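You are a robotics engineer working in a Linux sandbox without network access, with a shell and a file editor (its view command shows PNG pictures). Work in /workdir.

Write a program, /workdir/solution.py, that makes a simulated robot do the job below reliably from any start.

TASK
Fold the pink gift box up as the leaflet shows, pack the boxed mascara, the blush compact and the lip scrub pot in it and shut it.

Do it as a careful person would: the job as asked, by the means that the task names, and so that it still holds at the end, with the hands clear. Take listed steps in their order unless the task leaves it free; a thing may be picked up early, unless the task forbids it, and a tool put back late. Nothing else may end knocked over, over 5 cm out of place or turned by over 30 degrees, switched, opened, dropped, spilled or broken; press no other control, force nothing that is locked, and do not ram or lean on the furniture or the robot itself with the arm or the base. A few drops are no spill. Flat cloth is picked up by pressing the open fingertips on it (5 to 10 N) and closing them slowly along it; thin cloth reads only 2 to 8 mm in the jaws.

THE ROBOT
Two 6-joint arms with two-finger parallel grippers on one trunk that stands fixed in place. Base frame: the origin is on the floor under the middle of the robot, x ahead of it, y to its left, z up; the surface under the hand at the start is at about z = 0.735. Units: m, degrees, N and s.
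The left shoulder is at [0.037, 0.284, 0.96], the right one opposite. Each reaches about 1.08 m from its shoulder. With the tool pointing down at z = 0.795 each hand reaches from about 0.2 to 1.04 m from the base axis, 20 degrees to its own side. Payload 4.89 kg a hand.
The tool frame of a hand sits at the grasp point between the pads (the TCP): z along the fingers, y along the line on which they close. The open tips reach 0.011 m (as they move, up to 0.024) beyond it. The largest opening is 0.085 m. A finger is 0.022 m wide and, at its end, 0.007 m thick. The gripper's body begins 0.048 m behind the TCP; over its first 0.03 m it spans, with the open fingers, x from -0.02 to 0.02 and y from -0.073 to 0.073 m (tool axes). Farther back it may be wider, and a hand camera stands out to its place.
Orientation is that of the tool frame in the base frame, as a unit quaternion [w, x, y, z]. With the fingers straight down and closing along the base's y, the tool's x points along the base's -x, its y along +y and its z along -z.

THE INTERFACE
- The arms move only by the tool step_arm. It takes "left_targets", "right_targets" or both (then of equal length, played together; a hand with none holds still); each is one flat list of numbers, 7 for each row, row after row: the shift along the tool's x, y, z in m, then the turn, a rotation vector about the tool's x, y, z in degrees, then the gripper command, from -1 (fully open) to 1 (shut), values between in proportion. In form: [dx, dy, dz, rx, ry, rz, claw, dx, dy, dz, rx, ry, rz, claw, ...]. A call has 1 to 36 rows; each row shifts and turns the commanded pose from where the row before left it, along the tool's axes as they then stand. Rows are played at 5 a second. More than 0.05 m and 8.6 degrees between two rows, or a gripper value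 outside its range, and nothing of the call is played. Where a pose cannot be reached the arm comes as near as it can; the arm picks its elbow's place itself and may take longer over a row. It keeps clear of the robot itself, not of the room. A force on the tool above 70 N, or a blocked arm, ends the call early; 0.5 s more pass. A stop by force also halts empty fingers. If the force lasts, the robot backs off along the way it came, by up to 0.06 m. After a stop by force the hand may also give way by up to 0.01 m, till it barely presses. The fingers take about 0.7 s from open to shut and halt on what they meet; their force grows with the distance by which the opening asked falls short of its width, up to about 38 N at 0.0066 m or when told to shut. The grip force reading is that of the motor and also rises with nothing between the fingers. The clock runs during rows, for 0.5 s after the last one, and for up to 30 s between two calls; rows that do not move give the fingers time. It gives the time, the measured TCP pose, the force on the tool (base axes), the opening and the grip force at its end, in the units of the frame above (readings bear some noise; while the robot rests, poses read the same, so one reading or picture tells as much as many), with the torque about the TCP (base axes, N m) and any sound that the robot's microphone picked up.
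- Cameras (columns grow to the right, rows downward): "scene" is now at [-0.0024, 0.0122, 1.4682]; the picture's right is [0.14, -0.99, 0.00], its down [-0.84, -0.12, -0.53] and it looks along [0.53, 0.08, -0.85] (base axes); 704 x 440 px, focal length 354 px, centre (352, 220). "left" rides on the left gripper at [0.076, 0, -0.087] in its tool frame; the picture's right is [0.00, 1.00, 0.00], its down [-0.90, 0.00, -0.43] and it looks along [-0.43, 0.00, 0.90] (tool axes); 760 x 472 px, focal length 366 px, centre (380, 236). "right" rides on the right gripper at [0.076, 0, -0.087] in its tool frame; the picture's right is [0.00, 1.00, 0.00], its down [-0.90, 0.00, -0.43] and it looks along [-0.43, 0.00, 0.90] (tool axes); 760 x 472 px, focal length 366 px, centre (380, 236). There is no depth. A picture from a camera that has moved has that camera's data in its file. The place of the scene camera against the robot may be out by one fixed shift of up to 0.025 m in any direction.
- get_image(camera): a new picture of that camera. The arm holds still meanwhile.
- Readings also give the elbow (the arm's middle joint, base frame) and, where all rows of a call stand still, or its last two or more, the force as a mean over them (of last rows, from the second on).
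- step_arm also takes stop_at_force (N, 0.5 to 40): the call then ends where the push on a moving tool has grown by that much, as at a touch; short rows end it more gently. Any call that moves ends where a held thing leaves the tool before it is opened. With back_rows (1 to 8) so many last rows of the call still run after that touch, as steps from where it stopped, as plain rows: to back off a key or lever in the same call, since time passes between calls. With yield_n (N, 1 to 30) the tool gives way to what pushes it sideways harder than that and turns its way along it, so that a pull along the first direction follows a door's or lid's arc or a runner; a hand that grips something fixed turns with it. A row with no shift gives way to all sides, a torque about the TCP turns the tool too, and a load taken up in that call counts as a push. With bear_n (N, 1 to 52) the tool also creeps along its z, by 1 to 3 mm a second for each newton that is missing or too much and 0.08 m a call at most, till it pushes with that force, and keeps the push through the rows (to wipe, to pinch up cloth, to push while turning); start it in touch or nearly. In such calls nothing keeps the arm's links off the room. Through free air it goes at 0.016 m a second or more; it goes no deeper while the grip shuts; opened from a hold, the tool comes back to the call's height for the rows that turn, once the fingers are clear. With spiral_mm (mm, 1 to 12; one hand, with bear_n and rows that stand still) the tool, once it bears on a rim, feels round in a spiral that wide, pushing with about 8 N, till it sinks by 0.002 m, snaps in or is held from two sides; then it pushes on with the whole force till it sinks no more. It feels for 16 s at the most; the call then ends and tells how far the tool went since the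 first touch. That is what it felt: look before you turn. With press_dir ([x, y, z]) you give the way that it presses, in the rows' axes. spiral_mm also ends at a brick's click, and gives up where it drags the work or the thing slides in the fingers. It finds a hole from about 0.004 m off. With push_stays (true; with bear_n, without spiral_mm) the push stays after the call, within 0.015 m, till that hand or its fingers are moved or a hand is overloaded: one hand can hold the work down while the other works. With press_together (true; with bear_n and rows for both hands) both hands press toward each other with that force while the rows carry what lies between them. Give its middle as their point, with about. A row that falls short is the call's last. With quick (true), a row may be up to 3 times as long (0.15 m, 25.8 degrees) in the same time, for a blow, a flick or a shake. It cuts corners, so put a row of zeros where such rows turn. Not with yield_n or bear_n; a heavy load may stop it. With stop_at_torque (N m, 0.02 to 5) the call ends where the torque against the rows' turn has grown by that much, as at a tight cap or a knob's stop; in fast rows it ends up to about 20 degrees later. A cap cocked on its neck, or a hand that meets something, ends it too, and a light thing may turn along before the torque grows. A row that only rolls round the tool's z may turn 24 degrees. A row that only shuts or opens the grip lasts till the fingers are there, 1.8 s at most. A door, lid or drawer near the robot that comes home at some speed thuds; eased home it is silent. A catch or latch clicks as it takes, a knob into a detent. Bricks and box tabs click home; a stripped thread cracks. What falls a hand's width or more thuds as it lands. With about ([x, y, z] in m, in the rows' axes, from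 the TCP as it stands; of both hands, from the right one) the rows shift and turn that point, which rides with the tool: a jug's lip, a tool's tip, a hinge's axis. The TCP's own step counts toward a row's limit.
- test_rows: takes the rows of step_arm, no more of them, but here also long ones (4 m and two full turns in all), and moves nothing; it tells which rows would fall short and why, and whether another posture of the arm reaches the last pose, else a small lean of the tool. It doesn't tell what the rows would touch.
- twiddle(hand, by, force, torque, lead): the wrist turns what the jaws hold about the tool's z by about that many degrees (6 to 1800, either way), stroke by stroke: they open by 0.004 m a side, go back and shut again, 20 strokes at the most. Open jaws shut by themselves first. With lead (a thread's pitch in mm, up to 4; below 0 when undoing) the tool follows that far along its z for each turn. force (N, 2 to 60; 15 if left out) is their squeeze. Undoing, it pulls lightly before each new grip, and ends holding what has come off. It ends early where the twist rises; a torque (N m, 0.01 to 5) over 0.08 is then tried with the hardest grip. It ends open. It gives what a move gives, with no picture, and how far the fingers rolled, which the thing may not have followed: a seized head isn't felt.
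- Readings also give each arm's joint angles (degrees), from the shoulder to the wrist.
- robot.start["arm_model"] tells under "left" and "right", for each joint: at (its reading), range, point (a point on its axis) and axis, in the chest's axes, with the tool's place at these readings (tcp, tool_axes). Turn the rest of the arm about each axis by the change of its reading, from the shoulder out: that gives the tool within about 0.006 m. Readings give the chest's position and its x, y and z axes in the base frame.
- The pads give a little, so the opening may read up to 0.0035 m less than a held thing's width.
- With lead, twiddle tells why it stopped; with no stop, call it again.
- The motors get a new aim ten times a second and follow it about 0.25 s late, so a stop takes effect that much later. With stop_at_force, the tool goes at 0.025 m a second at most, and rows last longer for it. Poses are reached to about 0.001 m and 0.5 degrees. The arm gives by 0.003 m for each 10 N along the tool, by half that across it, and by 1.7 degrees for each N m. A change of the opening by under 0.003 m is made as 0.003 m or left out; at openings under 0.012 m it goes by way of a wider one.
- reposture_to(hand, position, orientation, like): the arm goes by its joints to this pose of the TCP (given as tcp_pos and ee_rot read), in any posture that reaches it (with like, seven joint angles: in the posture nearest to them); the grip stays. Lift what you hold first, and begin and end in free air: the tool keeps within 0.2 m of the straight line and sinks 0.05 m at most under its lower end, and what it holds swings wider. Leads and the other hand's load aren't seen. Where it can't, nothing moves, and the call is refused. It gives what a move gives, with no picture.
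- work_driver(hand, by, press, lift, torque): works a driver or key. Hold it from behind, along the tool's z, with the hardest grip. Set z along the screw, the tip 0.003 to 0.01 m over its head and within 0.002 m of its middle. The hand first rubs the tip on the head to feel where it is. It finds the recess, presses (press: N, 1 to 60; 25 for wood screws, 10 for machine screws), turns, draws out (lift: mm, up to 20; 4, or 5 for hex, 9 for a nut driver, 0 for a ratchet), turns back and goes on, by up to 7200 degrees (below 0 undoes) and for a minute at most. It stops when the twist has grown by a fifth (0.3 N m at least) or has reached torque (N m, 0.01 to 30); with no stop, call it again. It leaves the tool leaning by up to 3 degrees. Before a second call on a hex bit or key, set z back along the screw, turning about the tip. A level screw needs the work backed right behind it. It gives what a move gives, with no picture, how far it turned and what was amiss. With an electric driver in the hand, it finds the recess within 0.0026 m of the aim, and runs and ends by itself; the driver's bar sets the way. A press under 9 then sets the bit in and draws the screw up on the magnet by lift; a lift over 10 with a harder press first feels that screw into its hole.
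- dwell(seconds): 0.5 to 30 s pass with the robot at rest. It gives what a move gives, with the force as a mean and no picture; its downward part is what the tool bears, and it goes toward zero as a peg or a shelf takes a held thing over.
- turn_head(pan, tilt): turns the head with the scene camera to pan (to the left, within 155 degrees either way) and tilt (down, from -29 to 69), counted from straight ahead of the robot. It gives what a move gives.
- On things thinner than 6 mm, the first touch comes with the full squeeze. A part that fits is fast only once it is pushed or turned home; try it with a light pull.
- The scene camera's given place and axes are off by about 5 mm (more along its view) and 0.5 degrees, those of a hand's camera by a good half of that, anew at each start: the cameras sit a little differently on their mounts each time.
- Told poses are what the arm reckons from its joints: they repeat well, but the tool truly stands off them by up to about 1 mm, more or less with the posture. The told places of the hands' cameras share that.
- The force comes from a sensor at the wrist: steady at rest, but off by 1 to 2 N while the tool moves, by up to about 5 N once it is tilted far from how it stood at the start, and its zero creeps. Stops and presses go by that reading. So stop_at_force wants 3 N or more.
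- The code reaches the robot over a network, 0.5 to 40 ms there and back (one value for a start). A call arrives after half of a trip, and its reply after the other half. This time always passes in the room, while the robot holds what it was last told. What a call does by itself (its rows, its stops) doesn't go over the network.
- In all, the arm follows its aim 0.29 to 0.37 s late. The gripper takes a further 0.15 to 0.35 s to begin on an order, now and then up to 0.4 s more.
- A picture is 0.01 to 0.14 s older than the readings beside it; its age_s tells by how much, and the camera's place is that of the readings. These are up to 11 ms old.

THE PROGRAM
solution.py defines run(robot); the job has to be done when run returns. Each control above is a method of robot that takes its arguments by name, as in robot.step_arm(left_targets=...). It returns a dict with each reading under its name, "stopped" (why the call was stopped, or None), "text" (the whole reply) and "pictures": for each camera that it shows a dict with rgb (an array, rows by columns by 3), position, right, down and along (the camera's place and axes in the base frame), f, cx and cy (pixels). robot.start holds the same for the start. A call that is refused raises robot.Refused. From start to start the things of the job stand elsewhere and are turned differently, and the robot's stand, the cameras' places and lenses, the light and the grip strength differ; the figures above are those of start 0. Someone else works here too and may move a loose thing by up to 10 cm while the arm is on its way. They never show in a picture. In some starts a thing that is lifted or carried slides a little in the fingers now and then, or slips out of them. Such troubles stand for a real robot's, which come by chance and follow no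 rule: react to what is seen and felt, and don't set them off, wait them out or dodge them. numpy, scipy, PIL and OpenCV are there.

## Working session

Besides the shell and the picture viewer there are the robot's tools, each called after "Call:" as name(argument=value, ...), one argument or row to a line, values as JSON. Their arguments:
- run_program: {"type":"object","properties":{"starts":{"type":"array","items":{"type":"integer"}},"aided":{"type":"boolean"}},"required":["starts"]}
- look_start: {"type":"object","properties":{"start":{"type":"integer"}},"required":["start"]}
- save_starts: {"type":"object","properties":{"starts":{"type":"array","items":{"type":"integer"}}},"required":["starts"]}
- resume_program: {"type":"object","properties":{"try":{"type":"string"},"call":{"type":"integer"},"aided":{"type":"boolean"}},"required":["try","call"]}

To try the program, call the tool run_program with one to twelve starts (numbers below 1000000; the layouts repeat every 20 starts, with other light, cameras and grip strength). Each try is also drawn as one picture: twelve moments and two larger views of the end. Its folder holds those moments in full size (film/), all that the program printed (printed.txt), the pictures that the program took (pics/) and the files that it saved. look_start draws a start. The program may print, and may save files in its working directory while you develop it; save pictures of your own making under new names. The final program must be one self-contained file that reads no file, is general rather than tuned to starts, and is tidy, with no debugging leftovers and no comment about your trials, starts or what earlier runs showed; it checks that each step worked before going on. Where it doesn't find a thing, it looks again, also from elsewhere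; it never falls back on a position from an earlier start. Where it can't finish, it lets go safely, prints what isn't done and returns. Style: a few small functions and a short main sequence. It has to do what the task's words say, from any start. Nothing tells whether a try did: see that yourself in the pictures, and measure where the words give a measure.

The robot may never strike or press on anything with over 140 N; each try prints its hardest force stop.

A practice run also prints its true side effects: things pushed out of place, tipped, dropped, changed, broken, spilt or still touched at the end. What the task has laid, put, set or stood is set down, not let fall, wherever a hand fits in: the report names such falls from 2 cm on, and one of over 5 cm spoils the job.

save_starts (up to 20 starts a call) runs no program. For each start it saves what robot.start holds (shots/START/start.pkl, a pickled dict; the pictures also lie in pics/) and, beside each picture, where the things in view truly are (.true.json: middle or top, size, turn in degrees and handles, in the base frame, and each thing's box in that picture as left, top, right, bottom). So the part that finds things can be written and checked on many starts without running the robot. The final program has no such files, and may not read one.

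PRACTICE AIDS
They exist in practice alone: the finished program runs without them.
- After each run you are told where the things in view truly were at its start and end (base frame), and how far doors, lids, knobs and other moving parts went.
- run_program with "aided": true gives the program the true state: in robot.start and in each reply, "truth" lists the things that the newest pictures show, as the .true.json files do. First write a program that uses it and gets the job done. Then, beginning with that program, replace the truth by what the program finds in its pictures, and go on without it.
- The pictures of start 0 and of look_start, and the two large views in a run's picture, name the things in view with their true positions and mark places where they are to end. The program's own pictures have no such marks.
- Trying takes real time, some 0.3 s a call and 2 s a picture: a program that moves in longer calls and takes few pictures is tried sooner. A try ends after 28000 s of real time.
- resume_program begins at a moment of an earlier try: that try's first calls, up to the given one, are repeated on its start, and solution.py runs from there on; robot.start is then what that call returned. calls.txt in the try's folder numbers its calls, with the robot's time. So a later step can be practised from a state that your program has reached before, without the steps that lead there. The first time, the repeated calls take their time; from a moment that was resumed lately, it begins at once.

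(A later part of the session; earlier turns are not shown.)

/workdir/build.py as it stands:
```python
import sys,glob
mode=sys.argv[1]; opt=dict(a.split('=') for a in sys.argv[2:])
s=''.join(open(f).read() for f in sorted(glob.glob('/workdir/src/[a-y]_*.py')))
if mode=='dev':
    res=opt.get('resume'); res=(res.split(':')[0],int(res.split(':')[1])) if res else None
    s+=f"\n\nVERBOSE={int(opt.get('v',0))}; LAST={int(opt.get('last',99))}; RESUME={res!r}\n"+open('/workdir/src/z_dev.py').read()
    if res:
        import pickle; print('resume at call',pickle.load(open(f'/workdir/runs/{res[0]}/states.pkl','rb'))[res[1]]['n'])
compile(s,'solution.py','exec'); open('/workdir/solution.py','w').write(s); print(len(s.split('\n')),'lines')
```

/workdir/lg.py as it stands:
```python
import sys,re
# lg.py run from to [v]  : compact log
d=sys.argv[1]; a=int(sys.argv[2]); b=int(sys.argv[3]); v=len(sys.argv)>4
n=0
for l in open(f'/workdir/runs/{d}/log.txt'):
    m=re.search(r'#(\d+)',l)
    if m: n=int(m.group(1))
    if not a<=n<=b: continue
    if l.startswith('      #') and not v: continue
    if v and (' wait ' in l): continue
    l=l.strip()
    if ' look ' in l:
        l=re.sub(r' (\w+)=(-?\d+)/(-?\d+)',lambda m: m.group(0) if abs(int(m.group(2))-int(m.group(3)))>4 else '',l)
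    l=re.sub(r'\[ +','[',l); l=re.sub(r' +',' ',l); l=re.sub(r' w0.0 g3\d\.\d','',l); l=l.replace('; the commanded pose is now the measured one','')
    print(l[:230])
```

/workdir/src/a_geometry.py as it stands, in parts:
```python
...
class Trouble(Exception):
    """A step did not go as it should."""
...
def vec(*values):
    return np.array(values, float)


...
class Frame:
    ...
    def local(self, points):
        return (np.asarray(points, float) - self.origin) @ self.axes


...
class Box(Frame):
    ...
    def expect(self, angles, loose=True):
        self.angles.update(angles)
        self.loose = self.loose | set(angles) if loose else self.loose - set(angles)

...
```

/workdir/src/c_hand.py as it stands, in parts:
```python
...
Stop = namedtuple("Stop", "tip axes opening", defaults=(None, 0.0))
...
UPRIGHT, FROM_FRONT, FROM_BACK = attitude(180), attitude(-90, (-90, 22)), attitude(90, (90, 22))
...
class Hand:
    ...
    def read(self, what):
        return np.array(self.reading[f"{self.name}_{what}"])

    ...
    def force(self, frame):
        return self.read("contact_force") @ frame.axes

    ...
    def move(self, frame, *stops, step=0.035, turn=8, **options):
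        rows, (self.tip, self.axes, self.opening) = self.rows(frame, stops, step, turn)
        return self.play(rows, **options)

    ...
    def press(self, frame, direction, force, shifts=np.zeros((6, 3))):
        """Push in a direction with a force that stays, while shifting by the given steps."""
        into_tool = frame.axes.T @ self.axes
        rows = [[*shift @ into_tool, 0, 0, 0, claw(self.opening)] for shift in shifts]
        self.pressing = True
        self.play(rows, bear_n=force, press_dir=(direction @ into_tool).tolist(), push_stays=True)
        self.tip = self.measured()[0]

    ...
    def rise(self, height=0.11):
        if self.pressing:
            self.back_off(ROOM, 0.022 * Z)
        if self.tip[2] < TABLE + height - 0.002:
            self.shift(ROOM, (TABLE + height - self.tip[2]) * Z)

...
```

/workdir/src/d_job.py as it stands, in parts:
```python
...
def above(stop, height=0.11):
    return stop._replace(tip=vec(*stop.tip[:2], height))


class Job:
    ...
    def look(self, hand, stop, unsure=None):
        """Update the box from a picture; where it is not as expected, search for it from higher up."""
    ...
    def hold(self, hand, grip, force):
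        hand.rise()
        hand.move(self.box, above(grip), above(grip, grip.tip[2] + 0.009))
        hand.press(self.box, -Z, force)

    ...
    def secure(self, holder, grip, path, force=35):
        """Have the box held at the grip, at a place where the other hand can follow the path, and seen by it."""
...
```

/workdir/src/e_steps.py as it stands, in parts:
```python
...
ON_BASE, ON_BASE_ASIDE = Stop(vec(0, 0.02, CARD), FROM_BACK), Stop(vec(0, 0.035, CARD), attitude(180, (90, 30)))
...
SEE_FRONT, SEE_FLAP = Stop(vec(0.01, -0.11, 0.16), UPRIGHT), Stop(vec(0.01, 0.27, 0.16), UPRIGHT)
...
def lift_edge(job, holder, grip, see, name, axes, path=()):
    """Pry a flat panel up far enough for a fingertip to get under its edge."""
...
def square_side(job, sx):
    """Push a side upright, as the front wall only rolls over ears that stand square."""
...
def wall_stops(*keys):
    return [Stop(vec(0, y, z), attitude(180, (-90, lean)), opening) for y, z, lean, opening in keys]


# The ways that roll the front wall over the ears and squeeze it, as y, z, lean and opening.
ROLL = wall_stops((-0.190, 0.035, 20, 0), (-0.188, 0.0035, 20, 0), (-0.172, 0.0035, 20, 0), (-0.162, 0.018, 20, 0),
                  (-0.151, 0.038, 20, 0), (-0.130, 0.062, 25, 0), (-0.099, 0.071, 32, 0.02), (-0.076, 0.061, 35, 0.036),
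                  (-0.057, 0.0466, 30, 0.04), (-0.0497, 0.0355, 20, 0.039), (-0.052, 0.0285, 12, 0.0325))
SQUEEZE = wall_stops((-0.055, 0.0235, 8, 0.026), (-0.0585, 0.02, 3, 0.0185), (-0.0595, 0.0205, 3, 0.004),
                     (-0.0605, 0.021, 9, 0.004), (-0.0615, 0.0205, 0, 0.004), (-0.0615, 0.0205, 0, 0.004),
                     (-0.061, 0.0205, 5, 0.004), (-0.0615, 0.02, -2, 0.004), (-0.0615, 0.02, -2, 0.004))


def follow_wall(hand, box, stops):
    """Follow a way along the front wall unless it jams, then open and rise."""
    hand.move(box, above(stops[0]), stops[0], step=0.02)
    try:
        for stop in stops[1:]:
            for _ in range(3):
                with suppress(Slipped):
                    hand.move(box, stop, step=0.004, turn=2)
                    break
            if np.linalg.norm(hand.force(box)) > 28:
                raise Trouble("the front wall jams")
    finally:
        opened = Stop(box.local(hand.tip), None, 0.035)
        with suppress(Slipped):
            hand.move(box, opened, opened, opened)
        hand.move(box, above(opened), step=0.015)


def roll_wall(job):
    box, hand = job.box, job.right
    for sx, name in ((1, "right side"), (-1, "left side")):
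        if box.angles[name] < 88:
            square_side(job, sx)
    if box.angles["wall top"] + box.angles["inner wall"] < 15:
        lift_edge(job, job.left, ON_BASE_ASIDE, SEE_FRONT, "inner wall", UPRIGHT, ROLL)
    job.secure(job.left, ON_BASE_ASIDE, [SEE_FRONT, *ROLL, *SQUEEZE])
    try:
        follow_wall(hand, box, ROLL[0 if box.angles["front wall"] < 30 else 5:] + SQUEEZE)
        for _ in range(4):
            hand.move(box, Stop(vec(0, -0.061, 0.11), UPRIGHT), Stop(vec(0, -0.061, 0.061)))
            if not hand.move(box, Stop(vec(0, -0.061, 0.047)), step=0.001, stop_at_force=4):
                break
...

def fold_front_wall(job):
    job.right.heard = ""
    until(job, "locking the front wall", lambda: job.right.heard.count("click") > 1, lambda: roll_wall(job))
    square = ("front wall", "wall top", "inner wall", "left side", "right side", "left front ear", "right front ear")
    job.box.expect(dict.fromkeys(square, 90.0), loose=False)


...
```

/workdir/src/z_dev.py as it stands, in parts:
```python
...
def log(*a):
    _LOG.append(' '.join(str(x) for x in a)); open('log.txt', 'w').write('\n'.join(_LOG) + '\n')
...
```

```bash
cd /workdir; python lg.py 047_start3 0 360 | cut -c1-130
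```

```text
== 0 finding the box #0 0s real 0s
tray [0.672 0.09 165. ] leaflet [0.703 0.017 14. ] edge 0.196 [0.415 -0.017 12.514] err(-0.9,-0.0,0.1) [-0.003 0.002 -0.008 0.106 
== 1 turning the blank #38 61s real 88s
== 2 the sides #38 61s real 88s
#42 76s look r (0.416,-0.017,12.5) a=0.95/301 err(-0.5,-0.3,0.1)
#43 slide [0.416 -0.017 12.486] -> [0.38 0.02 0. ] tests 1
#56 96s look r (0.406,0.012,7.3) a=0.89/319 err(-0.5,-1.0,0.2)
#57 slide [0.406 0.012 7.261] -> [0.38 0.02 0. ] tests 2
#70 115s look r (0.396,0.017,4.6) a=0.94/303 err(-0.6,-0.9,-0.0)
#71 slide [0.396 0.017 4.594] -> [0.38 0.02 0. ] tests 3
#84 134s look r (0.391,0.019,3.3) a=0.95/295 err(-0.9,-1.1,0.1)
#85 slide [0.391 0.019 3.296] -> [0.38 0.02 0. ] tests 4
#98 152s look r (0.390,0.019,3.1) a=0.95/305 err(-0.6,-0.8,-0.0)
#99 slide [0.39 0.019 3.119] -> [0.38 0.02 0. ] tests 5
#112 171s look r (0.389,0.019,2.9) a=0.94/304 err(-0.8,-1.0,-0.0)
#113 slide [0.389 0.019 2.945] -> [0.38 0.02 0. ] tests 6
#126 190s look r (0.388,0.020,2.7) a=0.94/304 err(-0.8,-0.6,0.1)
#127 slide [0.388 0.02 2.653] -> [0.38 0.02 0. ] tests 7
#140 208s look r (0.388,0.019,2.4) a=0.95/304 err(-0.4,-1.1,0.0)
#141 slide [0.388 0.019 2.383] -> [0.38 0.02 0. ] tests 8
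#154 227s look r (0.386,0.019,2.2) a=0.92/304 err(-0.6,-0.9,0.1)
#155 slide [0.386 0.019 2.207] -> [0.38 0.02 0. ] tests 9
#168 246s look r (0.385,0.019,1.8) a=0.95/301 err(-0.7,-0.9,0.1)
#174 251s look r (0.385,0.019,1.8) a=0.94/303 err(-0.5,-1.2,-0.0)
#189 272s look r left side (0.388,0.019,2.1) a=0.93/301 err(-0.7,-1.1,0.0)
#192 274s look r (0.388,0.019,2.1) a=0.94/301 err(-0.7,-0.7,0.0)
#193 slide [0.388 0.019 2.117] -> [0.38 0.02 0. ] tests 12
#208 296s look r (0.386,0.020,2.1) a=0.94/302 err(-0.4,-1.1,0.1)
#214 301s look r (0.386,0.020,2.0) a=0.95/302 err(-0.8,-1.0,-0.1)
#228 321s look r left side (0.388,0.019,2.2) a=0.94/293 err(-0.5,-0.9,0.0)
#231 324s look r (0.388,0.019,2.1) a=0.94/289 err(-0.5,-1.1,0.0)
#232 slide [0.388 0.019 2.147] -> [0.38 0.02 0. ] tests 15
#247 345s look r (0.386,0.020,2.1) a=0.93/292 err(-0.8,-1.0,0.1)
#248 slide [0.386 0.02 2.103] -> [0.38 0.02 0. ] tests 16
#261 363s look r (0.386,0.020,2.1) a=0.93/289 err(-0.5,-0.8,0.1)
#262 slide [0.386 0.02 2.079] -> [0.38 0.02 0. ] tests 17
#275 382s look r (0.385,0.020,2.0) a=0.95/286 err(-0.6,-0.9,0.1)
#281 388s look r (0.386,0.020,1.9) a=0.93/290 err(-0.4,-1.0,0.1)
#291 416s look r left side (0.387,0.019,1.9) a=0.92/335 err(-0.6,-1.1,0.0)
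#294 418s look r (0.387,0.019,1.8) a=0.93/332 err(-0.3,-1.1,0.0)
#295 slide [0.387 0.019 1.84 ] -> [0.37 0. 0. ] tests 20
#310 441s look r (0.373,0.005,0.8) a=0.93/330 err(-0.5,-1.1,0.0)
#316 447s look r (0.373,0.005,0.7) a=0.92/329 err(-1.0,-1.1,-0.1)
#329 465s look r right side (0.373,0.005,0.5) a=0.91/332 err(-0.7,-0.8,-0.1)
#332 468s look r (0.373,0.004,0.5) a=0.91/334 err(-0.6,-1.0,-0.1)
#346 487s look r right side (0.374,0.004,0.3) a=0.94/318 err(-0.6,-1.2,0.0)
#349 490s look r (0.374,0.004,0.3) a=0.92/324 err(-0.7,-1.2,-0.0)
#359 519s look r right side (0.374,0.004,0.2) a=0.79/353 err(-0.9,-1.0,0.0) RBE=-30/-13
== 3 the ears #359 519s real 782s
```

```bash
cd /workdir; python lg.py 047_start7 310 800 | cut -c1-140 | head -40; echo; grep -n 'FW=' runs/047_start7/log.txt | grep -v look | head -3
```

```text
#310 496s look r right back ear (0.405,0.181,1.2) a=0.97/280 err(0.8,-1.7,0.0)
== 4 the front wall #310 496s real 714s
#316 505s look r (0.405,0.182,1.2) a=0.96/409 err(0.5,-0.5,-0.1)
#322 510s look r (0.405,0.182,1.2) a=0.91/408 err(0.6,-0.5,-0.1)
#330 520s look r (0.405,0.182,1.1) a=0.93/404 err(1.0,-0.3,-0.0)
#338 531s look r (0.405,0.182,1.1) a=0.90/357 err(0.4,-0.3,-0.0)
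#353 551s look r inner wall (0.406,0.183,1.0) a=0.92/405 err(0.5,-0.5,-0.1) IW=8 WT=10
#356 554s look r (0.406,0.183,1.0) a=0.92/403 err(0.5,-0.7,-0.1) IW=8 WT=10
#368 ! stopped in row 4 (right hand): the held thing left the tool
#370 ! stopped in row 2 (right hand): the held thing left the tool
#448 718s look r front wall (0.406,0.182,0.9) a=0.74/349 err(0.6,-1.5,-0.2) IW=95/39 LFE=101/88 RFE=97/89 WT=85/56
#451 720s look r (0.406,0.182,1.0) a=0.76/359 err(0.5,-1.6,-0.1) IW=95/39 LFE=102/88 RFE=97/89 WT=85/56
#459 730s look r (0.406,0.182,1.0) a=0.75/361 err(0.6,-1.7,-0.1) IW=95/39 LFE=102/88 RFE=97/89 WT=85/56
#476 ! stopped in row 1 (right hand): the held thing left the tool
#544 882s look r front wall (0.406,0.182,1.1) a=0.75/359 err(0.5,-1.6,-0.1) IW=95/39 LFE=102/88 RFE=98/89 WT=85/56
#547 885s look r (0.406,0.182,1.1) a=0.76/354 err(0.3,-1.7,-0.1) IW=95/39 LFE=102/88 RFE=98/89 WT=85/56
#555 895s look r (0.406,0.182,1.1) a=0.77/352 err(0.3,-1.7,-0.1) IW=95/39 LFE=102/88 RFE=98/89 WT=85/56
#572 ! stopped in row 1 (right hand): the held thing left the tool
#640 1045s look r front wall (0.406,0.182,1.2) a=0.73/324 err(0.5,-1.4,0.0) IW=95/39 LFE=101/88 RFE=101/89 WT=85/56
#643 1048s look r (0.406,0.182,1.1) a=0.76/355 err(0.4,-1.4,-0.0) IW=95/39 LFE=101/88 RFE=100/89 WT=85/56
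#651 1058s look r (0.406,0.182,1.2) a=0.77/359 err(0.5,-1.7,0.0) IW=95/39 LFE=101/88 RFE=101/89 WT=85/56
#668 ! stopped in row 1 (right hand): the held thing left the tool
#736 1212s look r front wall (0.406,0.182,1.2) a=0.75/359 err(0.6,-1.3,0.0) IW=95/39 LFE=102/88 RFE=102/89 WT=85/56
Traceback (most recent call last):
File "solution.py", line 1235, in run
try: STEPS[k][1](job)
~~~~~~~~~~~^^^^^
File "solution.py", line 940, in fold_front_wall
until(job, "locking the front wall", lambda: job.right.heard.count("click") > 1, lambda: roll_wall(job))
~~~~~^^^^^^^^^^^^^^^^^^^^^^^^^^^^^^^^^^^^^^^^^^^^^^^^^^^^^^^^^^^^^^^^^^^^^^^^^^^^^^^^^^^^^^^^^^^^^^^^^^^
File "solution.py", line 750, in until
raise Trouble(f"{what} did not work")
<run_path>.Trouble: locking the front wall did not work
every row is in reach
== end #736 1212s real 1998s err(0.6,-1.3,0.0) FW=45/44 IW=95/39 LBE=89/90 LFE=102/88 LS=91/90 RBE=90/91 RFE=102/89 RS=88/88 WT=85/56

326:      #362 r move [   0.2 -152.5   38.6] F[-1.1 -5.6  0.6] w0.0 g24.7 FW=5 WT=22 IW=34
327:      #363 r move [   0.1 -130.3   62.2] F[ 0.6 -2.1 -0.9] w0.0 g24.9 FW=26 IW=32
328:      #364 r move [ -0.  -99.7  71.7] F[-0.5 -2.6  1.3] w0.0204 g0.0 FW=50 WT=27 IW=35
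```

```bash
cd /workdir; python lg.py 047_start3 412 800 | cut -c1-140 | head -30; echo; grep -n 'FW=' runs/047_start3/log.txt | grep -v look | head -3
```

```text
#412 647s look r right back ear (0.373,0.004,-0.1) a=0.96/297 err(-0.5,-1.6,-0.1)
== 4 the front wall #412 647s real 1026s
#418 656s look r (0.373,0.005,-0.0) a=0.92/420 err(-1.0,-0.5,0.1)
#424 662s look r (0.374,0.005,-0.1) a=0.92/406 err(-0.9,-0.5,0.1)
#432 672s look r (0.374,0.005,-0.3) a=0.93/401 err(-1.0,-0.6,0.1)
#440 683s look r (0.373,0.005,-0.2) a=0.92/402 err(-1.6,-0.5,0.1)
#455 704s look r inner wall (0.374,0.005,-0.3) a=0.90/406 err(-1.4,-0.7,0.0) IW=8 WT=11/4
#458 706s look r (0.374,0.005,-0.3) a=0.91/403 err(-1.5,-0.9,0.2) IW=9 WT=11/4
#472 ! stopped in row 3 (right hand): the held thing left the tool
#504 ! stopped in row 7 (right hand): the force on the tool passed its limit at 70 N (the readings are from after the stop); the commanded p
#508 792s look r front wall (0.375,0.004,-0.4) a=0.76/359 err(-1.1,-1.3,-0.1) IW=95/71 LFE=102/90 RFE=98/87 WT=85/32
#514 798s look r (0.375,0.004,-0.4) a=0.75/355 err(-1.2,-1.6,-0.1) IW=95/71 LFE=103/90 RFE=98/87 WT=85/32
#520 804s look r (0.375,0.004,-0.4) a=0.71/352 err(-1.4,-1.5,0.2) IW=95/71 LFE=103/90 RFE=98/87 WT=85/32
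#538 ! stopped in row 4 (right hand): the held thing left the tool
#542 842s look r front wall (0.376,0.004,-0.7) a=0.73/339 err(-1.0,-1.9,0.2) IW=95/71 LFE=100/90 RFE=98/87 WT=84/39
#548 848s look r (0.375,0.004,-0.7) a=0.71/348 err(-1.1,-1.5,0.2) IW=95/71 LFE=97/90 RFE=98/87 WT=84/39
#554 854s look r (0.375,0.004,-0.7) a=0.72/340 err(-0.5,-1.7,0.2) IW=95/71 LFE=95/90 RFE=98/87 WT=83/39
#639 998s look r front wall (0.377,0.004,-1.1) a=0.72/351 err(-1.2,-1.5,-0.1) IW=95/71 RFE=98/87 WT=85/39
#642 1001s look r (0.377,0.004,-1.0) a=0.69/354 err(-1.5,-1.5,-0.0) IW=95/71 RFE=98/87 WT=85/39
#659 ! stopped in row 1 (right hand): the held thing left the tool
#727 1151s look r front wall (0.377,0.005,-0.9) a=0.70/349 err(-1.0,-1.3,0.1) IW=95/71 RFE=98/87 WT=86/41
Traceback (most recent call last):
File "solution.py", line 1235, in run
try: STEPS[k][1](job)
~~~~~~~~~~~^^^^^
File "solution.py", line 940, in fold_front_wall
until(job, "locking the front wall", lambda: job.right.heard.count("click") > 1, lambda: roll_wall(job))
~~~~~^^^^^^^^^^^^^^^^^^^^^^^^^^^^^^^^^^^^^^^^^^^^^^^^^^^^^^^^^^^^^^^^^^^^^^^^^^^^^^^^^^^^^^^^^^^^^^^^^^^
File "solution.py", line 750, in until
raise Trouble(f"{what} did not work")

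424:      #464 r move [  -0.3 -152.1   38.7] F[ 0.9 -4.1  1.9] w0.0 g31.0 FW=7 WT=19 IW=36
425:      #465 r move [  -0.7 -130.6   62.5] F[ 0.1 -1.6 -1.2] w0.0 g31.6 FW=26
426:      #466 r move [ -0.8 -99.6  71.5] F[ 0.4 -2.   1.8] w0.0197 g0.1 FW=50 WT=23 IW=39
```

```bash
cd /workdir; python lg.py 047_start7 365 395 v | cut -c1-120; echo; python lg.py 047_start3 467 505 v | cut -c1-120; echo;  python lg.py 047_start19 270 290 v | cut -c1-120
```

```text
#365 r move [0.1 -76.6 61.9] F[-1.2 -1.3 1.9] w0.0361 g1.2 FW=65 WT=37 IW=41
#366 r move [0.2 -56.9 47.9] F[-1. -1. 1.8] w0.0392 g0.7 FW=79 WT=55
#367 r move [-0. -49.2 36.8] F[-1.2 -0.1 3.2] w0.0392 g0.8 RFE=91 FW=90 WT=68
#368 ! stopped in row 4 (right hand): the held thing left the tool
#368 r move [0.3 -52.6 29.7] F[2.6 -0.3 0.2] w0.0325 g2.1 RFE=89 FW=87 WT=88
#369 r move [0.3 -52.3 29.7] F[1.5 -1.9 3. ] w0.0328 g2.8
#370 ! stopped in row 2 (right hand): the held thing left the tool
#370 r move [-0.1 -54.4 25.7] F[1.8 1.5 0.2] w0.0255 g3.0 RS=90 FW=90 WT=97 IW=45
#371 r move [-0.1 -54.5 25.2] F[-1.1 -0.2 4.6] w0.0255 g2.4
#372 r move [0.1 -57.3 22.9] F[0.1 2.5 6.7] w0.0199 g3.7 IW=58
#373 r move [0.2 -58.2 23.2] F[-0.2 1.4 5.8] w0.0193 g25.9 IW=61
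#374 r move [0.3 -58.7 23.7] F[0.7 5.9 5. ] w0.0185 g23.2 WT=94 IW=66
#375 r move [0.3 -59. 25. ] F[0.4 4.7 8.5] w0.0185 g23.5
#376 r move [0.3 -59. 25. ] F[0.6 5. 8. ] w0.0185 g22.7
#377 r move [-0. -58.9 24.7] F[0.1 4. 9. ] w0.0179 g22.6
#378 r move [0.3 -59.5 25.2] F[-0.5 2.3 10.1] w0.0185 g22.9 IW=67
#379 r move [0.3 -59.6 25.2] F[-0.3 2.6 9.7] w0.0185 g23.6
#380 r move [0.4 -61.2 20.6] F[-0.6 2.2 1.2] w0.0347 g0.8 FW=88 WT=92 IW=62
#381 r move [0.1 -61.8 109.6] F[0.3 -0. -1.8] w0.0347 g0.1 RS=88 FW=51 WT=56 IW=39
#382 r move [-0.2 -60.9 61.4] F[-0.1 -0.1 1.8] w0.0 g25.3 WT=65 IW=43
#383 r move [0. -61.1 52.8] F[1.4 -0.4 0.9] w0.0 g25.4 RS=90 WT=72 IW=48
#384 r press [0.1 -60.2 51.4] F[-5.1 -3.6 25.2] w0.0 g20.7 RFE=99 LFE=95 WT=70 IW=50
#385 r move [0.4 -60.7 63.2] F[-0.5 0.4 -1.3] w0.0 g25.1 RS=88 RFE=89 LFE=88 WT=63 IW=43
#386 r move [0.4 -61.6 110.1] F[-0.4 -0.1 -1.2] w0.0 g24.7 WT=56 IW=39
#387 r move [0.8 -56.5 31.4] F[-0.4 -3.1 15.4] w0.0333 g7.2 RS=90 RFE=130 LFE=133 FW=49 WT=74 IW=47
#388 r move [0.6 -58. 25.3] F[-0.9 2.2 12.4] w0.0336 g13.4 RFE=120 LFE=121
#389 r move [0.6 -58.6 25.2] F[-0.7 2.4 11.6] w0.0336 g12.9 RFE=114 LFE=114 FW=47
#390 r move [0.7 -60.3 24.7] F[-0.7 2.3 6.2] w0.0336 g13.2 RFE=89 LFE=88 FW=42 IW=49
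#391 r move [0.6 -63.1 24.5] F[0.9 -5. 9.5] w0.0336 g12.8 RFE=100 LFE=99
#392 r move [0.6 -62.9 24.4] F[1.2 -4.1 9.4] w0.0336 g12.6 RFE=102 LFE=101
#393 r move [0.7 -61.5 23.9] F[-0.8 1.4 5.6] w0.0339 g13.2 RFE=96 LFE=95
#394 r move [0.6 -63.7 24. ] F[0.3 -6.1 9.4] w0.0339 g12.8 RFE=105 LFE=104 FW=43
#395 r move [0.6 -63.4 24. ] F[0.5 -4.8 9. ] w0.0339 g12.7 RFE=107 LFE=106

#467 r move [-0.6 -75.8 62.3] F[2. -0.8 3.1] w0.0371 g1.2 FW=68 WT=28 IW=47
#468 r move [-0.6 -56.2 48.3] F[0.7 0.5 4.3] w0.0409 g1.4 FW=82 WT=34 IW=60
#469 r move [-0.4 -49. 36.8] F[0.7 -0.3 4.4] w0.0409 g1.7 RFE=90 FW=90 WT=38 IW=73
#470 r move [-1.1 -51.1 29.3] F[-0. 0.6 3.6] w0.0316 g0.9 IW=96
#471 r move [-0.8 -54.3 24.2] F[-0.4 0.5 3.4] w0.0261 g1.7 FW=88 WT=36 IW=111
#472 ! stopped in row 3 (right hand): the held thing left the tool
#472 r move [-0.3 -57.2 19.9] F[1.1 2.4 0.4] w0.0188 g1.6 FW=90 IW=124
#473 r move [-0.5 -58.4 19.7] F[-1.7 3.9 -0.6] w0.0191 g2.2
#474 r move [-0.3 -61.8 19.2] F[-1.9 -1.5 -0.1] w0.0096 g20.8 WT=54
#475 r move [-0.4 -60.3 19.8] F[-0.3 6.1 0.3] w0.0125 g39.6 WT=50
#476 r move [-0.3 -62.3 19.5] F[-1.9 2.3 -0.3] w0.0093 g20.0 WT=58 IW=121
#477 r move [-0.3 -62.3 19.5] F[-2. 2. -0.3] w0.0093 g20.1
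#478 r move [-0.3 -61.5 19.7] F[-1.9 4.5 0.4] w0.0107 g25.7 WT=57
#479 r move [-0.2 -62.3 19.8] F[-2.1 -2.5 0.6] w0.0093 g20.6 WT=59
#480 r move [-0.2 -62.3 19.7] F[-1.4 -2.7 0.5] w0.0093 g21.0
#481 r move [0.2 -62.3 20.4] F[0.3 1. 1.2] w0.0348 g0.8 FW=88 WT=48 IW=109
#482 r move [-0.8 -62.6 109.5] F[-0.3 -0. -0.5] w0.0348 g0.0 RFE=87 FW=52 WT=32 IW=71
#483 r move [-0.5 -61.6 60.9] F[-0.1 -0.1 1.2] IW=78
#484 r move [-0.2 -61.7 52.4] F[0.2 0.3 1. ] RS=90 FW=50 WT=36 IW=87
#485 r press [-0.1 -61.1 51.6] F[-5.7 -1.9 23.8] w0.0 g29.8 RFE=91
#486 r move [0.2 -62.4 64.5] F[-0.3 0.2 0. ] RS=88 RFE=87 WT=33 IW=74
#487 r move [-0.2 -61.9 110.4] F[-0.4 -0.2 -0.6] IW=71
#488 r move [0.3 -54.1 27.3] F[0.9 0.2 11.6] w0.0328 g13.3 RS=91 RFE=123 LFE=118 FW=54 WT=38 IW=85
#489 r move [0.5 -56.4 26.7] F[-2.9 0.5 19.3] w0.0328 g23.3 RFE=120 LFE=114
#490 r move [0.4 -56.6 26.9] F[-2.5 2.5 16.3] w0.0328 g22.8 RFE=118 LFE=112
#491 r move [0.3 -57.3 26.9] F[-2.6 6.2 15.8] w0.0328 g22.6 RFE=88 LFE=89 FW=49
#492 r move [0.3 -61.1 26.7] F[-0.1 -2.9 16.4] w0.0328 g23.1
#493 r move [0.3 -61. 26.7] F[-0.5 -2. 16.5] w0.0328 g22.7 RFE=91
#494 r move [0. -59. 25.8] F[-0. 1.7 13.9] w0.0331 g22.4 LFE=91
#495 r move [0. -61.7 25.4] F[0.6 -6.8 16.9] w0.0336 g22.2 RFE=94 LFE=93
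#496 r move [0.1 -61.4 25.3] F[1.1 -4.6 14.8] w0.0336 g22.1 RFE=96 LFE=95
#497 r move [-0.2 -61.7 21.9] F[-0.7 -2.3 5. ] w0.04 g1.5 RFE=105
#498 r move [-0.1 -60.6 110.3] F[-0.7 0.6 0. ] w0.0348 g0.2 RS=88 RFE=87 LFE=90 WT=32 IW=71
#499 r move [-1. -60.2 61.1] F[-0.5 0.1 1.3] w0.0 g29.1 FW=47 WT=34 IW=80
#500 r move [-0.8 -60.1 53. ] F[-0. 0.3 1.9] w0.0 g29.9 RS=90 WT=36 IW=88
#501 r press [-0.5 -59.4 52. ] F[-6.5 -1.9 24.6] w0.0 g29.3 RFE=94 LFE=92
#502 r move [-0.8 -60.5 64.5] F[-0.3 -0.8 0.1] w0.0 g29.6 RS=88 RFE=87 LFE=90 WT=34 IW=76
#503 r move [-0.7 -60.9 110.3] F[-1.1 0.3 0.3] w0.0 g29.1 WT=32 IW=71
#504 ! stopped in row 7 (right hand): the force on the tool passed its limit at 70 N (the readings are from after the st
#504 r move [0.3 -55.3 52.7] F[-1.7 0.4 2.8] w0.0261 g0.1 RS=90 FW=44 WT=37 IW=87
#505 r move [0.9 -55. 109.4] F[-0.3 -0.3 0.4] w0.0261 g0.1 RS=88 WT=32 IW=71

#270 r move [0. -75.6 62.1] F[3.8 -0.4 2.3] w0.0365 g1.1 FW=64 WT=42 IW=37
#271 r move [-0.1 -56.5 47.9] F[3.1 0.3 2.4] w0.0395 g1.0 FW=80 WT=59
#272 r move [-0.4 -49.1 36.7] F[2.2 1.6 2.8] w0.0395 g2.0 RFE=92 FW=90 WT=73
#273 ! stopped in row 4 (right hand): the held thing left the tool
#273 r move [-0.8 -51.3 30.4] F[1.8 1.4 2.8] w0.0331 g1.0 RS=90 RFE=90 FW=88 WT=94 IW=33
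#274 r move [-0.9 -52.2 28.3] F[0.2 2. 2.9] w0.0331 g1.5 WT=96
#275 r move [-0.2 -54.4 24.6] F[-0.8 1.2 5.9] w0.0251 g1.8 IW=48
#276 r move [0.2 -57.3 22.3] F[0.4 2.5 8.3] w0.0198 g6.2 IW=62
#277 r move [0.3 -57.4 22.3] F[1.4 4.7 6.2] w0.0194 g40.5 IW=65
#278 r move [-0.1 -59.3 23. ] F[1.3 2.9 6.3] w0.0156 g25.7 WT=80 IW=88
#279 r move [-0.1 -59.7 23.9] F[-0.5 2.4 11.2] w0.0152 g42.7
#280 r move [-0.1 -59.8 23.9] F[-0.7 3.2 10.7] w0.0152 g42.9 IW=90
#281 r move [0.1 -61.5 24.1] F[0.5 1.5 11.9] w0.0106 g42.6 WT=70 IW=108
#282 r move [0.1 -61.9 23.6] F[-0.1 -4.9 11. ] w0.0095 g26.7 LFE=90 FW=90 WT=72
#283 r move [0.1 -62. 23.6] F[0.5 -5. 12. ] w0.0095 g26.6
#284 r move [0.4 -61.3 19. ] F[0.5 0.7 0.6] w0.0353 g0.0 WT=76 IW=103
#285 r move [0.2 -61.2 109.2] F[0.1 1.2 -0.7] w0.0353 g0.0
#286 r move [0.2 -61.2 59.9] F[0.9 0.7 0.2]
#287 > heard: click, click
#287 r move [0.4 -60.9 53.6] F[-0.1 0.4 0.8] WT=81 IW=98
#288 r press [0.5 -59.7 52.1] F[-4.1 -1.5 24.8] WT=90 IW=90
#289 r move [0.8 -60.8 63.2] F[0.8 0.4 -0.2]
#290 r move [0.6 -61.6 110.3] F[0.1 0.2 -0.4]
```

```bash
cd /workdir
python - <<'E'
p='src/e_steps.py'; s=open(p).read()
a=s.index("# The ways that roll the front wall"); b=s.index("def fold_front_wall")
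s=s[:a]+'''# The ways that roll the front wall over the ears and squeeze it, as y, z, lean and opening.
ROLL = wall_stops((-0.190, 0.035, 20, 0), (-0.188, 0.0035, 20, 0), (-0.172, 0.0035, 20, 0), (-0.160, 0.017, 20, 0),
                  (-0.1485, 0.035, 20, 0), (-0.1287, 0.058, 25, 0), (-0.0995, 0.0694, 32, 0.02), (-0.076, 0.061, 35, 0.036),
                  (-0.0561, 0.0465, 30, 0.042), (-0.048, 0.0342, 20, 0.0426), (-0.05, 0.0255, 12, 0.037))
SQUEEZE = wall_stops((-0.0526, 0.0185, 8, 0.031), (-0.056, 0.015, 3, 0.0243), (-0.06, 0.018, 5, 0.004),
                     (-0.062, 0.0185, 7, 0), (-0.062, 0.0185, 7, 0), (-0.062, 0.017, 0, 0), (-0.062, 0.015, 0, 0), (-0.062, 0.015, 0, 0))


def follow_wall(hand, box, stops):
    """Follow a way along the front wall unless it jams, then open and rise."""
    hand.move(box, above(stops[0]), stops[0], step=0.02)
    try:
        for stop in stops[1:]:
            for _ in range(3):
                with suppress(Slipped):
                    hand.move(box, stop, step=0.004, turn=2)
                    break
            if np.linalg.norm(hand.force(box)) > 28:
                raise Trouble("the front wall jams")
    finally:
        opened = Stop(box.local(hand.tip), None, 0.035)
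        with suppress(Slipped):
            hand.move(box, opened, opened, opened)
        with suppress(Slipped):
            hand.move(box, above(opened), step=0.015)
        hand.rise()


def roll_wall(job):
    box, hand = job.box, job.right
    for sx, name in ((1, "right side"), (-1, "left side")):
        if box.angles[name] < 87:
            square_side(job, sx)
    if box.angles["wall top"] + box.angles["inner wall"] < 15:
        lift_edge(job, job.left, ON_BASE_ASIDE, SEE_FRONT, "inner wall", UPRIGHT, ROLL)
    job.secure(job.left, ON_BASE_ASIDE, [SEE_FRONT, *ROLL, *SQUEEZE])
    try:
        wall = box.angles["front wall"]
        follow_wall(hand, box, ROLL[0 if wall < 30 else 5 if wall < 70 else 10:] + SQUEEZE)
    finally:
        box.expect({"front wall": 89, "wall top": 78, "inner wall": 101})
        job.look(hand, SEE_FRONT, "front wall")
    if box.angles["front wall"] > 70:
        job.hold(hand, Stop(vec(0, -0.061, 0.053), UPRIGHT), 5)
        hand.press(box, -Z, 25, np.zeros((10, 3)))
        hand.rise()
    else:
        box.expect({"wall top": 50, "inner wall": 50})


'''+s[b:]
open(p,'w').write(s)
p='build.py'; s=open(p).read()
s=s.replace("    if res:\n","    if 'exp' in opt: s+='\\n'+open(opt['exp']).read()\n    if res:\n")
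open(p,'w').write(s)
E
python build.py dev v=1 last=4 resume=047_start7:4
```

```text
resume at call 310
1240 lines
```

Call:
resume_program(
  try="047_start7",
  call=310,
  aided=true,
)

```text
start 7: the program ran to its end; ended at 688 s after 141 calls; force stops 0; side effects: gift is still touched; picture: runs/048_start7/film.png
truly, at the start (base frame, m): pink gift box middle [0.433, 0.191, 0.736], turned 12.0 degrees; boxed mascara middle [0.433, -0.228, 0.749], turned -130.0 degrees; pink gift box inside top [0.433, 0.193, 0.738], turned 12.0 degrees; blush compact middle [0.388, -0.166, 0.748], turned -147.0 degrees; lip scrub pot middle [0.318, -0.131, 0.749], turned -126.0 degrees; gift box leaflet middle [0.668, 0.203, 0.868], turned -84.0 degrees; pink gift box right front ear middle [0.558, 0.122, 0.736], turned to -0.0 degrees (shut 90.0, open 0.0); pink gift box right side middle [0.54, 0.213, 0.736], turned to -0.0 degrees (shut 90.0, open 0.0); pink gift box front wall middle [0.452, 0.102, 0.736], turned to -0.0 degrees (shut 90.0, open 0.0); pink gift box wall top middle [0.457, 0.074, 0.736], turned to -0.0 degrees (shut 90.0, open 0.0); pink gift box inner wall middle [0.463, 0.047, 0.736], turned to 0.0 degrees (shut 90.0, open 0.0); pink gift box right back ear middle [0.521, 0.302, 0.736], turned to 0.0 degrees (shut 90.0, open 0.0); pink gift box back wall middle [0.415, 0.28, 0.736], turned to -0.0 degrees (shut 90.0, open 0.0); pink gift box left front ear middle [0.346, 0.079, 0.736], turned to -0.0 degrees (shut 90.0, open 0.0); pink gift box left side middle [0.327, 0.169, 0.736], turned to -0.0 degrees (shut 90.0, open 0.0); pink gift box right lid wing middle [0.493, 0.387, 0.736], turned to 0.0 degrees (shut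 90.0, open 0.0)
truly, at the end (base frame, m): pink gift box middle [0.406, 0.183, 0.736], turned 1.0 degrees; boxed mascara middle [0.433, -0.228, 0.749], turned -130.0 degrees; pink gift box inside top [0.405, 0.185, 0.738], turned 1.0 degrees; blush compact middle [0.388, -0.166, 0.748], turned -147.0 degrees; lip scrub pot middle [0.318, -0.131, 0.749], turned -126.0 degrees; pink gift box back wall middle [0.404, 0.274, 0.736], turned to 0.0 degrees (shut 90.0, open 0.0); pink gift box right back ear middle [0.462, 0.247, 0.762], turned to 90.8 degrees (shut 90.0, open 0.0); pink gift box left back ear middle [0.349, 0.245, 0.76], turned to 89.6 degrees (shut 90.0, open 0.0); pink gift box left side middle [0.322, 0.182, 0.761], turned to 91.6 degrees (shut 90.0, open 0.0); pink gift box right side middle [0.491, 0.184, 0.761], turned to 87.5 degrees (shut 90.0, open 0.0); pink gift box left front ear middle [0.353, 0.118, 0.76], turned to 88.5 degrees (shut 90.0, open 0.0); pink gift box right front ear middle [0.462, 0.12, 0.762], turned to 88.3 degrees (shut 90.0, open 0.0); pink gift box inner wall middle [0.407, 0.108, 0.792], turned to 72.2 degrees (shut 90.0, open 0.0); pink gift box front wall middle [0.407, 0.101, 0.756], turned to 52.3 degrees (shut 90.0, open 0.0); pink gift box lid middle [0.403, 0.36, 0.737], turned to -0.0 degrees (shut 90.0, open 0.0); pink gift box wall top middle [0.407, 0.086, 0.779], turned to 32.5 degrees (shut 90.0, open 0.0)
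truly, parts that move: pink gift box right front ear turns from 90 (shut) to 0 (open) degrees: -0 at the start, -27.9 to 151.2 on the way, 88.3 at the end; pink gift box right side turns from 90 (shut) to 0 (open) degrees: -0 at the start, -0 to 146.8 on the way, 87.5 at the end; pink gift box front wall turns from 90 (shut) to 0 (open) degrees: -0 at the start, -0.1 to 91.1 on the way, 52.3 at the end; pink gift box wall top turns from 90 (shut) to 0 (open) degrees: -0 at the start, -0 to 58.4 on the way, 32.5 at the end; pink gift box inner wall turns from 90 (shut) to 0 (open) degrees: 0 at the start, 0 to 134.9 on the way, 72.2 at the end; pink gift box right back ear turns from 90 (shut) to 0 (open) degrees: 0 at the start, -27.9 to 154.1 on the way, 90.8 at the end; pink gift box back wall turns from 90 (shut) to 0 (open) degrees: -0 at the start, -0 to -0 on the way, 0 at the end; pink gift box left front ear turns from 90 (shut) to 0 (open) degrees: -0 at the start, -68.1 to 150.1 on the way, 88.5 at the end
FAILED in 4 Trouble('locking the front wall did not work')
```

```bash
cd /workdir; d=$(ls runs | tail -1); echo $d; python lg.py $d 355 420 v | cut -c1-120
```

```text
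048_start7
#356 553s look r (0.406,0.183,0.9) a=0.92/371 err(0.8,-0.6,-0.1) IW=12 WT=6
#358 r move [-1. -191.3 34.9] F[-0. -0.3 -0.6] w0.0 g24.9
#359 r move [-0.3 -188.9 3.9] F[0.7 -0.4 -0.6] w0.0 g25.6
#360 r move [-0.2 -175.3 4.4] F[-0.4 -7.1 1.6] w0.0 g24.8
#361 r move [0.1 -165.8 21.5] F[-2.2 -18.8 10. ] w0.0 g25.1 WT=8 IW=33
#362 r move [0.4 -150.7 35.9] F[0. -4.7 0.2] w0.0 g24.7 FW=4 WT=17 IW=44
#363 r move [0.1 -129.4 59. ] F[-0.1 -2.5 -1.3] w0.0 g25.0 FW=25
#364 r move [0.5 -100.7 70.6] F[-0.2 -2.6 -0.8] w0.0199 g0.0 FW=52
#365 r move [0.2 -77.6 62.2] F[-0.4 -1.5 2.4] w0.0367 g0.8 FW=69 WT=18 IW=55
#366 r move [0.3 -57. 48.3] F[0.6 -0.6 2.5] w0.0403 g1.4 FW=85 IW=74
#367 r move [0.3 -49.2 35.1] F[0.1 -0.3 2.2] w0.0437 g1.2 LFE=90 FW=90 IW=94
#368 r move [0.4 -51.7 25.9] F[-0.5 1.2 1.6] w0.0372 g1.1 FW=87 IW=115
#369 r move [-0.2 -53.3 19. ] F[0.5 1.7 2. ] w0.0311 g0.8 FW=89 IW=127
#370 r move [0.5 -55.8 16.1] F[-0. 4.3 -0.3] w0.0249 g2.0 FW=90 IW=135
#371 r move [0.6 -60.4 16.3] F[2.6 6.4 -1.2] w0.0137 g28.5 RS=89 WT=41 IW=129
#372 r move [0.4 -61.3 16.4] F[3.2 9.7 -0.7] w0.012 g23.1 WT=49 IW=125
#373 r move [0.3 -61.6 16.3] F[3.2 9.4 -0.5] w0.012 g22.6
#374 r move [0.5 -63.3 16.1] F[1.7 3.7 -0.7] w0.0092 g26.7 WT=58 IW=122
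#375 r move [0.5 -63.3 16.1] F[0.8 1.2 1.4] w0.0092 g27.0
#376 r move [0.5 -63.3 16.1] F[1.7 1.4 1.6] w0.0092 g26.4
#377 r move [0.1 -62.8 15.6] F[0.5 1.6 0.2] w0.0356 g0.6 FW=89 WT=45 IW=113
#378 r move [-0.1 -63.1 110.1] F[0.1 0.4 -0.8] w0.0353 g0.1 RS=88 FW=52 WT=30 IW=72
#379 r move [10. -110.2 160.1] F[-0.4 0.1 -1. ] w0.0 g22.7
#381 590s look r front wall (0.405,0.182,0.9) a=0.73/340 err(0.3,-1.7,-0.0) IW=101/72 WT=79/30
#382 r move [9.7 -110.9 160.3] F[-0.4 0.6 -1.2] w0.0 g22.6
#384 593s look r (0.406,0.182,0.9) a=0.95/270 err(0.6,-1.6,-0.1) IW=52/72 WT=51/30
#386 r move [0.3 -127.9 58. ] F[0.3 0.2 -1.2] w0.0 g22.1
#387 r move [0.3 -99.1 69.6] F[1.1 0.2 -1.2] w0.0207 g0.0
#388 r move [0.9 -76.1 62.1] F[-0.3 -1.8 1.2] w0.0372 g0.8
#389 r move [1.4 -56.1 48.4] F[-0. -1.7 1.5] w0.0451 g0.5 FW=86 WT=35
#390 r move [1.1 -51.2 37. ] F[0.3 -13.2 6.6] w0.0476 g8.2 RFE=102 LFE=105 FW=91 WT=43
#391 r move [0.8 -52. 27.7] F[1.5 -9.4 3.8] w0.042 g5.5 RFE=95 LFE=97 WT=51 IW=89
#392 r move [1.1 -52.9 20.3] F[-0.1 -4.4 4.8] w0.0367 g3.7 RFE=92 LFE=94 WT=54 IW=102
#393 r move [1.3 -55.1 19.3] F[-0.3 -1.3 7.5] w0.0353 g8.6 LFE=92 IW=107
#394 r move [0.9 -58.4 18.4] F[0.5 2.8 -0.6] w0.0353 g8.0 RFE=90 LFE=90 FW=90 WT=52 IW=114
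#395 r move [0.9 -61.2 18.1] F[-0.4 3. -2.7] w0.0353 g8.5 IW=120
#396 r move [0.9 -61.2 18.1] F[-0.4 2.8 -2.6] w0.0353 g8.3
#397 r move [0.8 -61.3 18.6] F[1.4 -0.1 1.6] w0.0353 g8.0 WT=50
#398 r move [0.8 -61.2 18.6] F[-2.4 -0.8 6.3] w0.0353 g8.6
#399 r move [0.8 -61.2 18.6] F[-2.4 -0.6 6.1] w0.0353 g8.6
#400 ! stopped in row 1 (right hand): the held thing left the tool
#400 r move [0.7 -60.2 19.8] F[0.5 1.5 -0.1] w0.0353 g8.4
#401 r move [-0.7 -62.4 110. ] F[0. 1.1 -1. ] w0.0347 g0.0 RFE=88 FW=52 WT=30 IW=72
#402 r move [9.8 -110. 160.2] F[0.2 0.5 -1.4] w0.0 g25.2
#404 621s look r front wall (0.406,0.182,0.9) a=0.70/335 err(0.6,-1.7,-0.1) IW=101/72 WT=78/30
#405 r move [10.6 -110.3 160.2] F[0.3 -0. -1.6] w0.0 g25.0
#407 623s look r (0.405,0.182,0.9) a=0.93/262 err(0.4,-1.8,-0.1) IW=52/72 WT=51/30
#409 r move [-1. -128.9 57.4] F[-0.6 -0.1 -0.7] w0.0 g24.8
#410 r move [-1. -99.4 69.3] F[0.7 0.2 -2.1] w0.0207 g0.0
#411 r move [-0.3 -76.2 62. ] F[0.8 -1.7 0.6] w0.0372 g0.4
#412 r move [-0.9 -55.9 46.9] F[-0. -1.4 0.3] w0.0423 g0.3 RFE=89 FW=88
#413 r move [-0.3 -48.7 34.7] F[-0.1 -2.2 0.8] w0.0412 g1.4 FW=86 WT=33 IW=84
#414 r move [-0.8 -50. 26. ] F[0.5 -1.3 0.8] w0.0375 g1.0 WT=37 IW=97
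#415 ! stopped in row 3 (right hand): the held thing left the tool
#415 r move [-0.7 -52.4 18.7] F[0.1 1. -0.1] w0.0311 g0.9 WT=41 IW=106
#416 r move [-0.2 -52.4 19. ] F[-0.6 1.5 -0.2] w0.0311 g0.8
#417 r move [-0.2 -55.7 15.5] F[0.6 1.8 0.6] w0.0235 g1.1 FW=89 WT=43 IW=115
#418 r move [-0.1 -60.9 15. ] F[3.1 2.6 -1.1] w0.0112 g19.3 FW=91 WT=53 IW=123
#419 r move [-0.1 -60.5 15.3] F[0.3 7.8 -1.1] w0.012 g22.3
#420 r move [-0.1 -60.6 15.3] F[0.5 7.4 -0.8] w0.012 g22.3
```

```bash
cd /workdir
python - <<'E'
p='src/e_steps.py'; s=open(p).read()
a=s.index("# The ways that roll the front wall"); b=s.index("def follow_wall")
s=s[:a]+'''# The ways that raise the front wall, roll it over the ears and squeeze it, as y, z, lean and opening.
RAISE = wall_stops((-0.19, 0.035, 20, 0), (-0.188, 0.0035, 20, 0), (-0.173, 0.0035, 20, 0), (-0.163, 0.018, 20, 0),
                   (-0.151, 0.038, 20, 0), (-0.13, 0.062, 25, 0), (-0.1, 0.082, 28, 0), (-0.0666, 0.088, 30, 0),
                   (-0.1, 0.082, 30, 0), (-0.135, 0.075, 30, 0))
ROLL = wall_stops((-0.135, 0.05, 30, 0), (-0.1196, 0.0445, 30, 0), (-0.094, 0.0587, 32, 0.014), (-0.0681, 0.0568, 35, 0.028),
                  (-0.0588, 0.0513, 32, 0.028), (-0.0557, 0.0454, 26, 0.028), (-0.0548, 0.036, 20, 0.028))
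SQUEEZE = wall_stops((-0.0543, 0.026, 12, 0.028), (-0.054, 0.016, 5, 0.028), (-0.058, 0.017, 5, 0.004),
                     (-0.062, 0.0185, 7, 0), (-0.062, 0.0185, 7, 0), (-0.062, 0.017, 0, 0), (-0.062, 0.015, 0, 0), (-0.062, 0.015, 0, 0))


'''+s[b:]
s=s.replace('''"inner wall", UPRIGHT, ROLL)''','''"inner wall", UPRIGHT, RAISE)''')
s=s.replace("[SEE_FRONT, *ROLL, *SQUEEZE]","[SEE_FRONT, *RAISE, *ROLL, *SQUEEZE]")
s=s.replace("ROLL[0 if wall < 30 else 5 if wall < 70 else 10:] + SQUEEZE","RAISE * bool(wall < 30) + ROLL * bool(wall < 70) + SQUEEZE")
open(p,'w').write(s)
E
cat > x_once.py <<'E'
_until = until
def until(job, what, done, attempt, tries=4): return _until(job, what, done, attempt, 2 if 'front wall' in what else tries)
E
python build.py dev v=1 last=4 resume=047_start7:4 exp=x_once.py
```

```text
resume at call 310
1245 lines
```

Call:
resume_program(
  try="047_start7",
  call=310,
  aided=true,
)

```text
start 7: the program ran to its end; ended at 644 s after 103 calls; force stops 0; side effects: gift is still touched; picture: runs/049_start7/film.png
truly, at the start (base frame, m): pink gift box middle [0.433, 0.191, 0.736], turned 12.0 degrees; boxed mascara middle [0.433, -0.228, 0.749], turned -130.0 degrees; pink gift box inside top [0.433, 0.193, 0.738], turned 12.0 degrees; blush compact middle [0.388, -0.166, 0.748], turned -147.0 degrees; lip scrub pot middle [0.318, -0.131, 0.749], turned -126.0 degrees; gift box leaflet middle [0.668, 0.203, 0.868], turned -84.0 degrees; pink gift box right front ear middle [0.558, 0.122, 0.736], turned to -0.0 degrees (shut 90.0, open 0.0); pink gift box right side middle [0.54, 0.213, 0.736], turned to -0.0 degrees (shut 90.0, open 0.0); pink gift box front wall middle [0.452, 0.102, 0.736], turned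 to -0.0 degrees (shut 90.0, open 0.0); pink gift box wall top middle [0.457, 0.074, 0.736], turned to -0.0 degrees (shut 90.0, open 0.0); pink gift box inner wall middle [0.463, 0.047, 0.736], turned to 0.0 degrees (shut 90.0, open 0.0); pink gift box right back ear middle [0.521, 0.302, 0.736], turned to 0.0 degrees (shut 90.0, open 0.0); pink gift box back wall middle [0.415, 0.28, 0.736], turned to -0.0 degrees (shut 90.0, open 0.0); pink gift box left front ear middle [0.346, 0.079, 0.736], turned to -0.0 degrees (shut 90.0, open 0.0); pink gift box left side middle [0.327, 0.169, 0.736], turned to -0.0 degrees (shut 90.0, open 0.0); pink gift box right lid wing middle [0.493, 0.387, 0.736], turned to 0.0 degrees (shut 90.0, open 0.0)
truly, at the end (base frame, m): pink gift box middle [0.405, 0.184, 0.736], turned 1.0 degrees; boxed mascara middle [0.433, -0.228, 0.749], turned -130.0 degrees; pink gift box inside top [0.405, 0.186, 0.738], turned 1.0 degrees; blush compact middle [0.388, -0.166, 0.748], turned -147.0 degrees; lip scrub pot middle [0.318, -0.131, 0.749], turned -126.0 degrees; pink gift box back wall middle [0.404, 0.276, 0.736], turned to 0.0 degrees (shut 90.0, open 0.0); pink gift box left back ear middle [0.348, 0.247, 0.76], turned to 89.6 degrees (shut 90.0, open 0.0); pink gift box right back ear middle [0.462, 0.248, 0.762], turned to 90.8 degrees (shut 90.0, open 0.0); pink gift box left side middle [0.322, 0.183, 0.761], turned to 91.6 degrees (shut 90.0, open 0.0); pink gift box right side middle [0.49, 0.186, 0.761], turned to 87.5 degrees (shut 90.0, open 0.0); pink gift box left front ear middle [0.352, 0.12, 0.76], turned to 88.5 degrees (shut 90.0, open 0.0); pink gift box right front ear middle [0.462, 0.121, 0.762], turned to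 88.3 degrees (shut 90.0, open 0.0); pink gift box inner wall middle [0.407, 0.11, 0.791], turned to 72.4 degrees (shut 90.0, open 0.0); pink gift box front wall middle [0.407, 0.103, 0.756], turned to 52.4 degrees (shut 90.0, open 0.0); pink gift box lid middle [0.402, 0.362, 0.737], turned to -0.0 degrees (shut 90.0, open 0.0); pink gift box wall top middle [0.407, 0.088, 0.779], turned to 33.0 degrees (shut 90.0, open 0.0)
truly, parts that move: pink gift box right front ear turns from 90 (shut) to 0 (open) degrees: -0 at the start, -0 to 94.3 on the way, 88.3 at the end; pink gift box right side turns from 90 (shut) to 0 (open) degrees: -0 at the start, -0 to 90.1 on the way, 87.5 at the end; pink gift box front wall turns from 90 (shut) to 0 (open) degrees: -0 at the start, -0 to 90.8 on the way, 52.4 at the end; pink gift box wall top turns from 90 (shut) to 0 (open) degrees: -0 at the start, -0 to 58.2 on the way, 33 at the end; pink gift box inner wall turns from 90 (shut) to 0 (open) degrees: 0 at the start, 0 to 129 on the way, 72.4 at the end; pink gift box right back ear turns from 90 (shut) to 0 (open) degrees: 0 at the start, 0 to 90.8 on the way, 90.8 at the end; pink gift box back wall turns from 90 (shut) to 0 (open) degrees: -0 at the start, -0 to -0 on the way, 0 at the end; pink gift box left front ear turns from 90 (shut) to 0 (open) degrees: -0 at the start, -0 to 97.7 on the way, 88.5 at the end
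FAILED in 4 Trouble('locking the front wall did not work')
```

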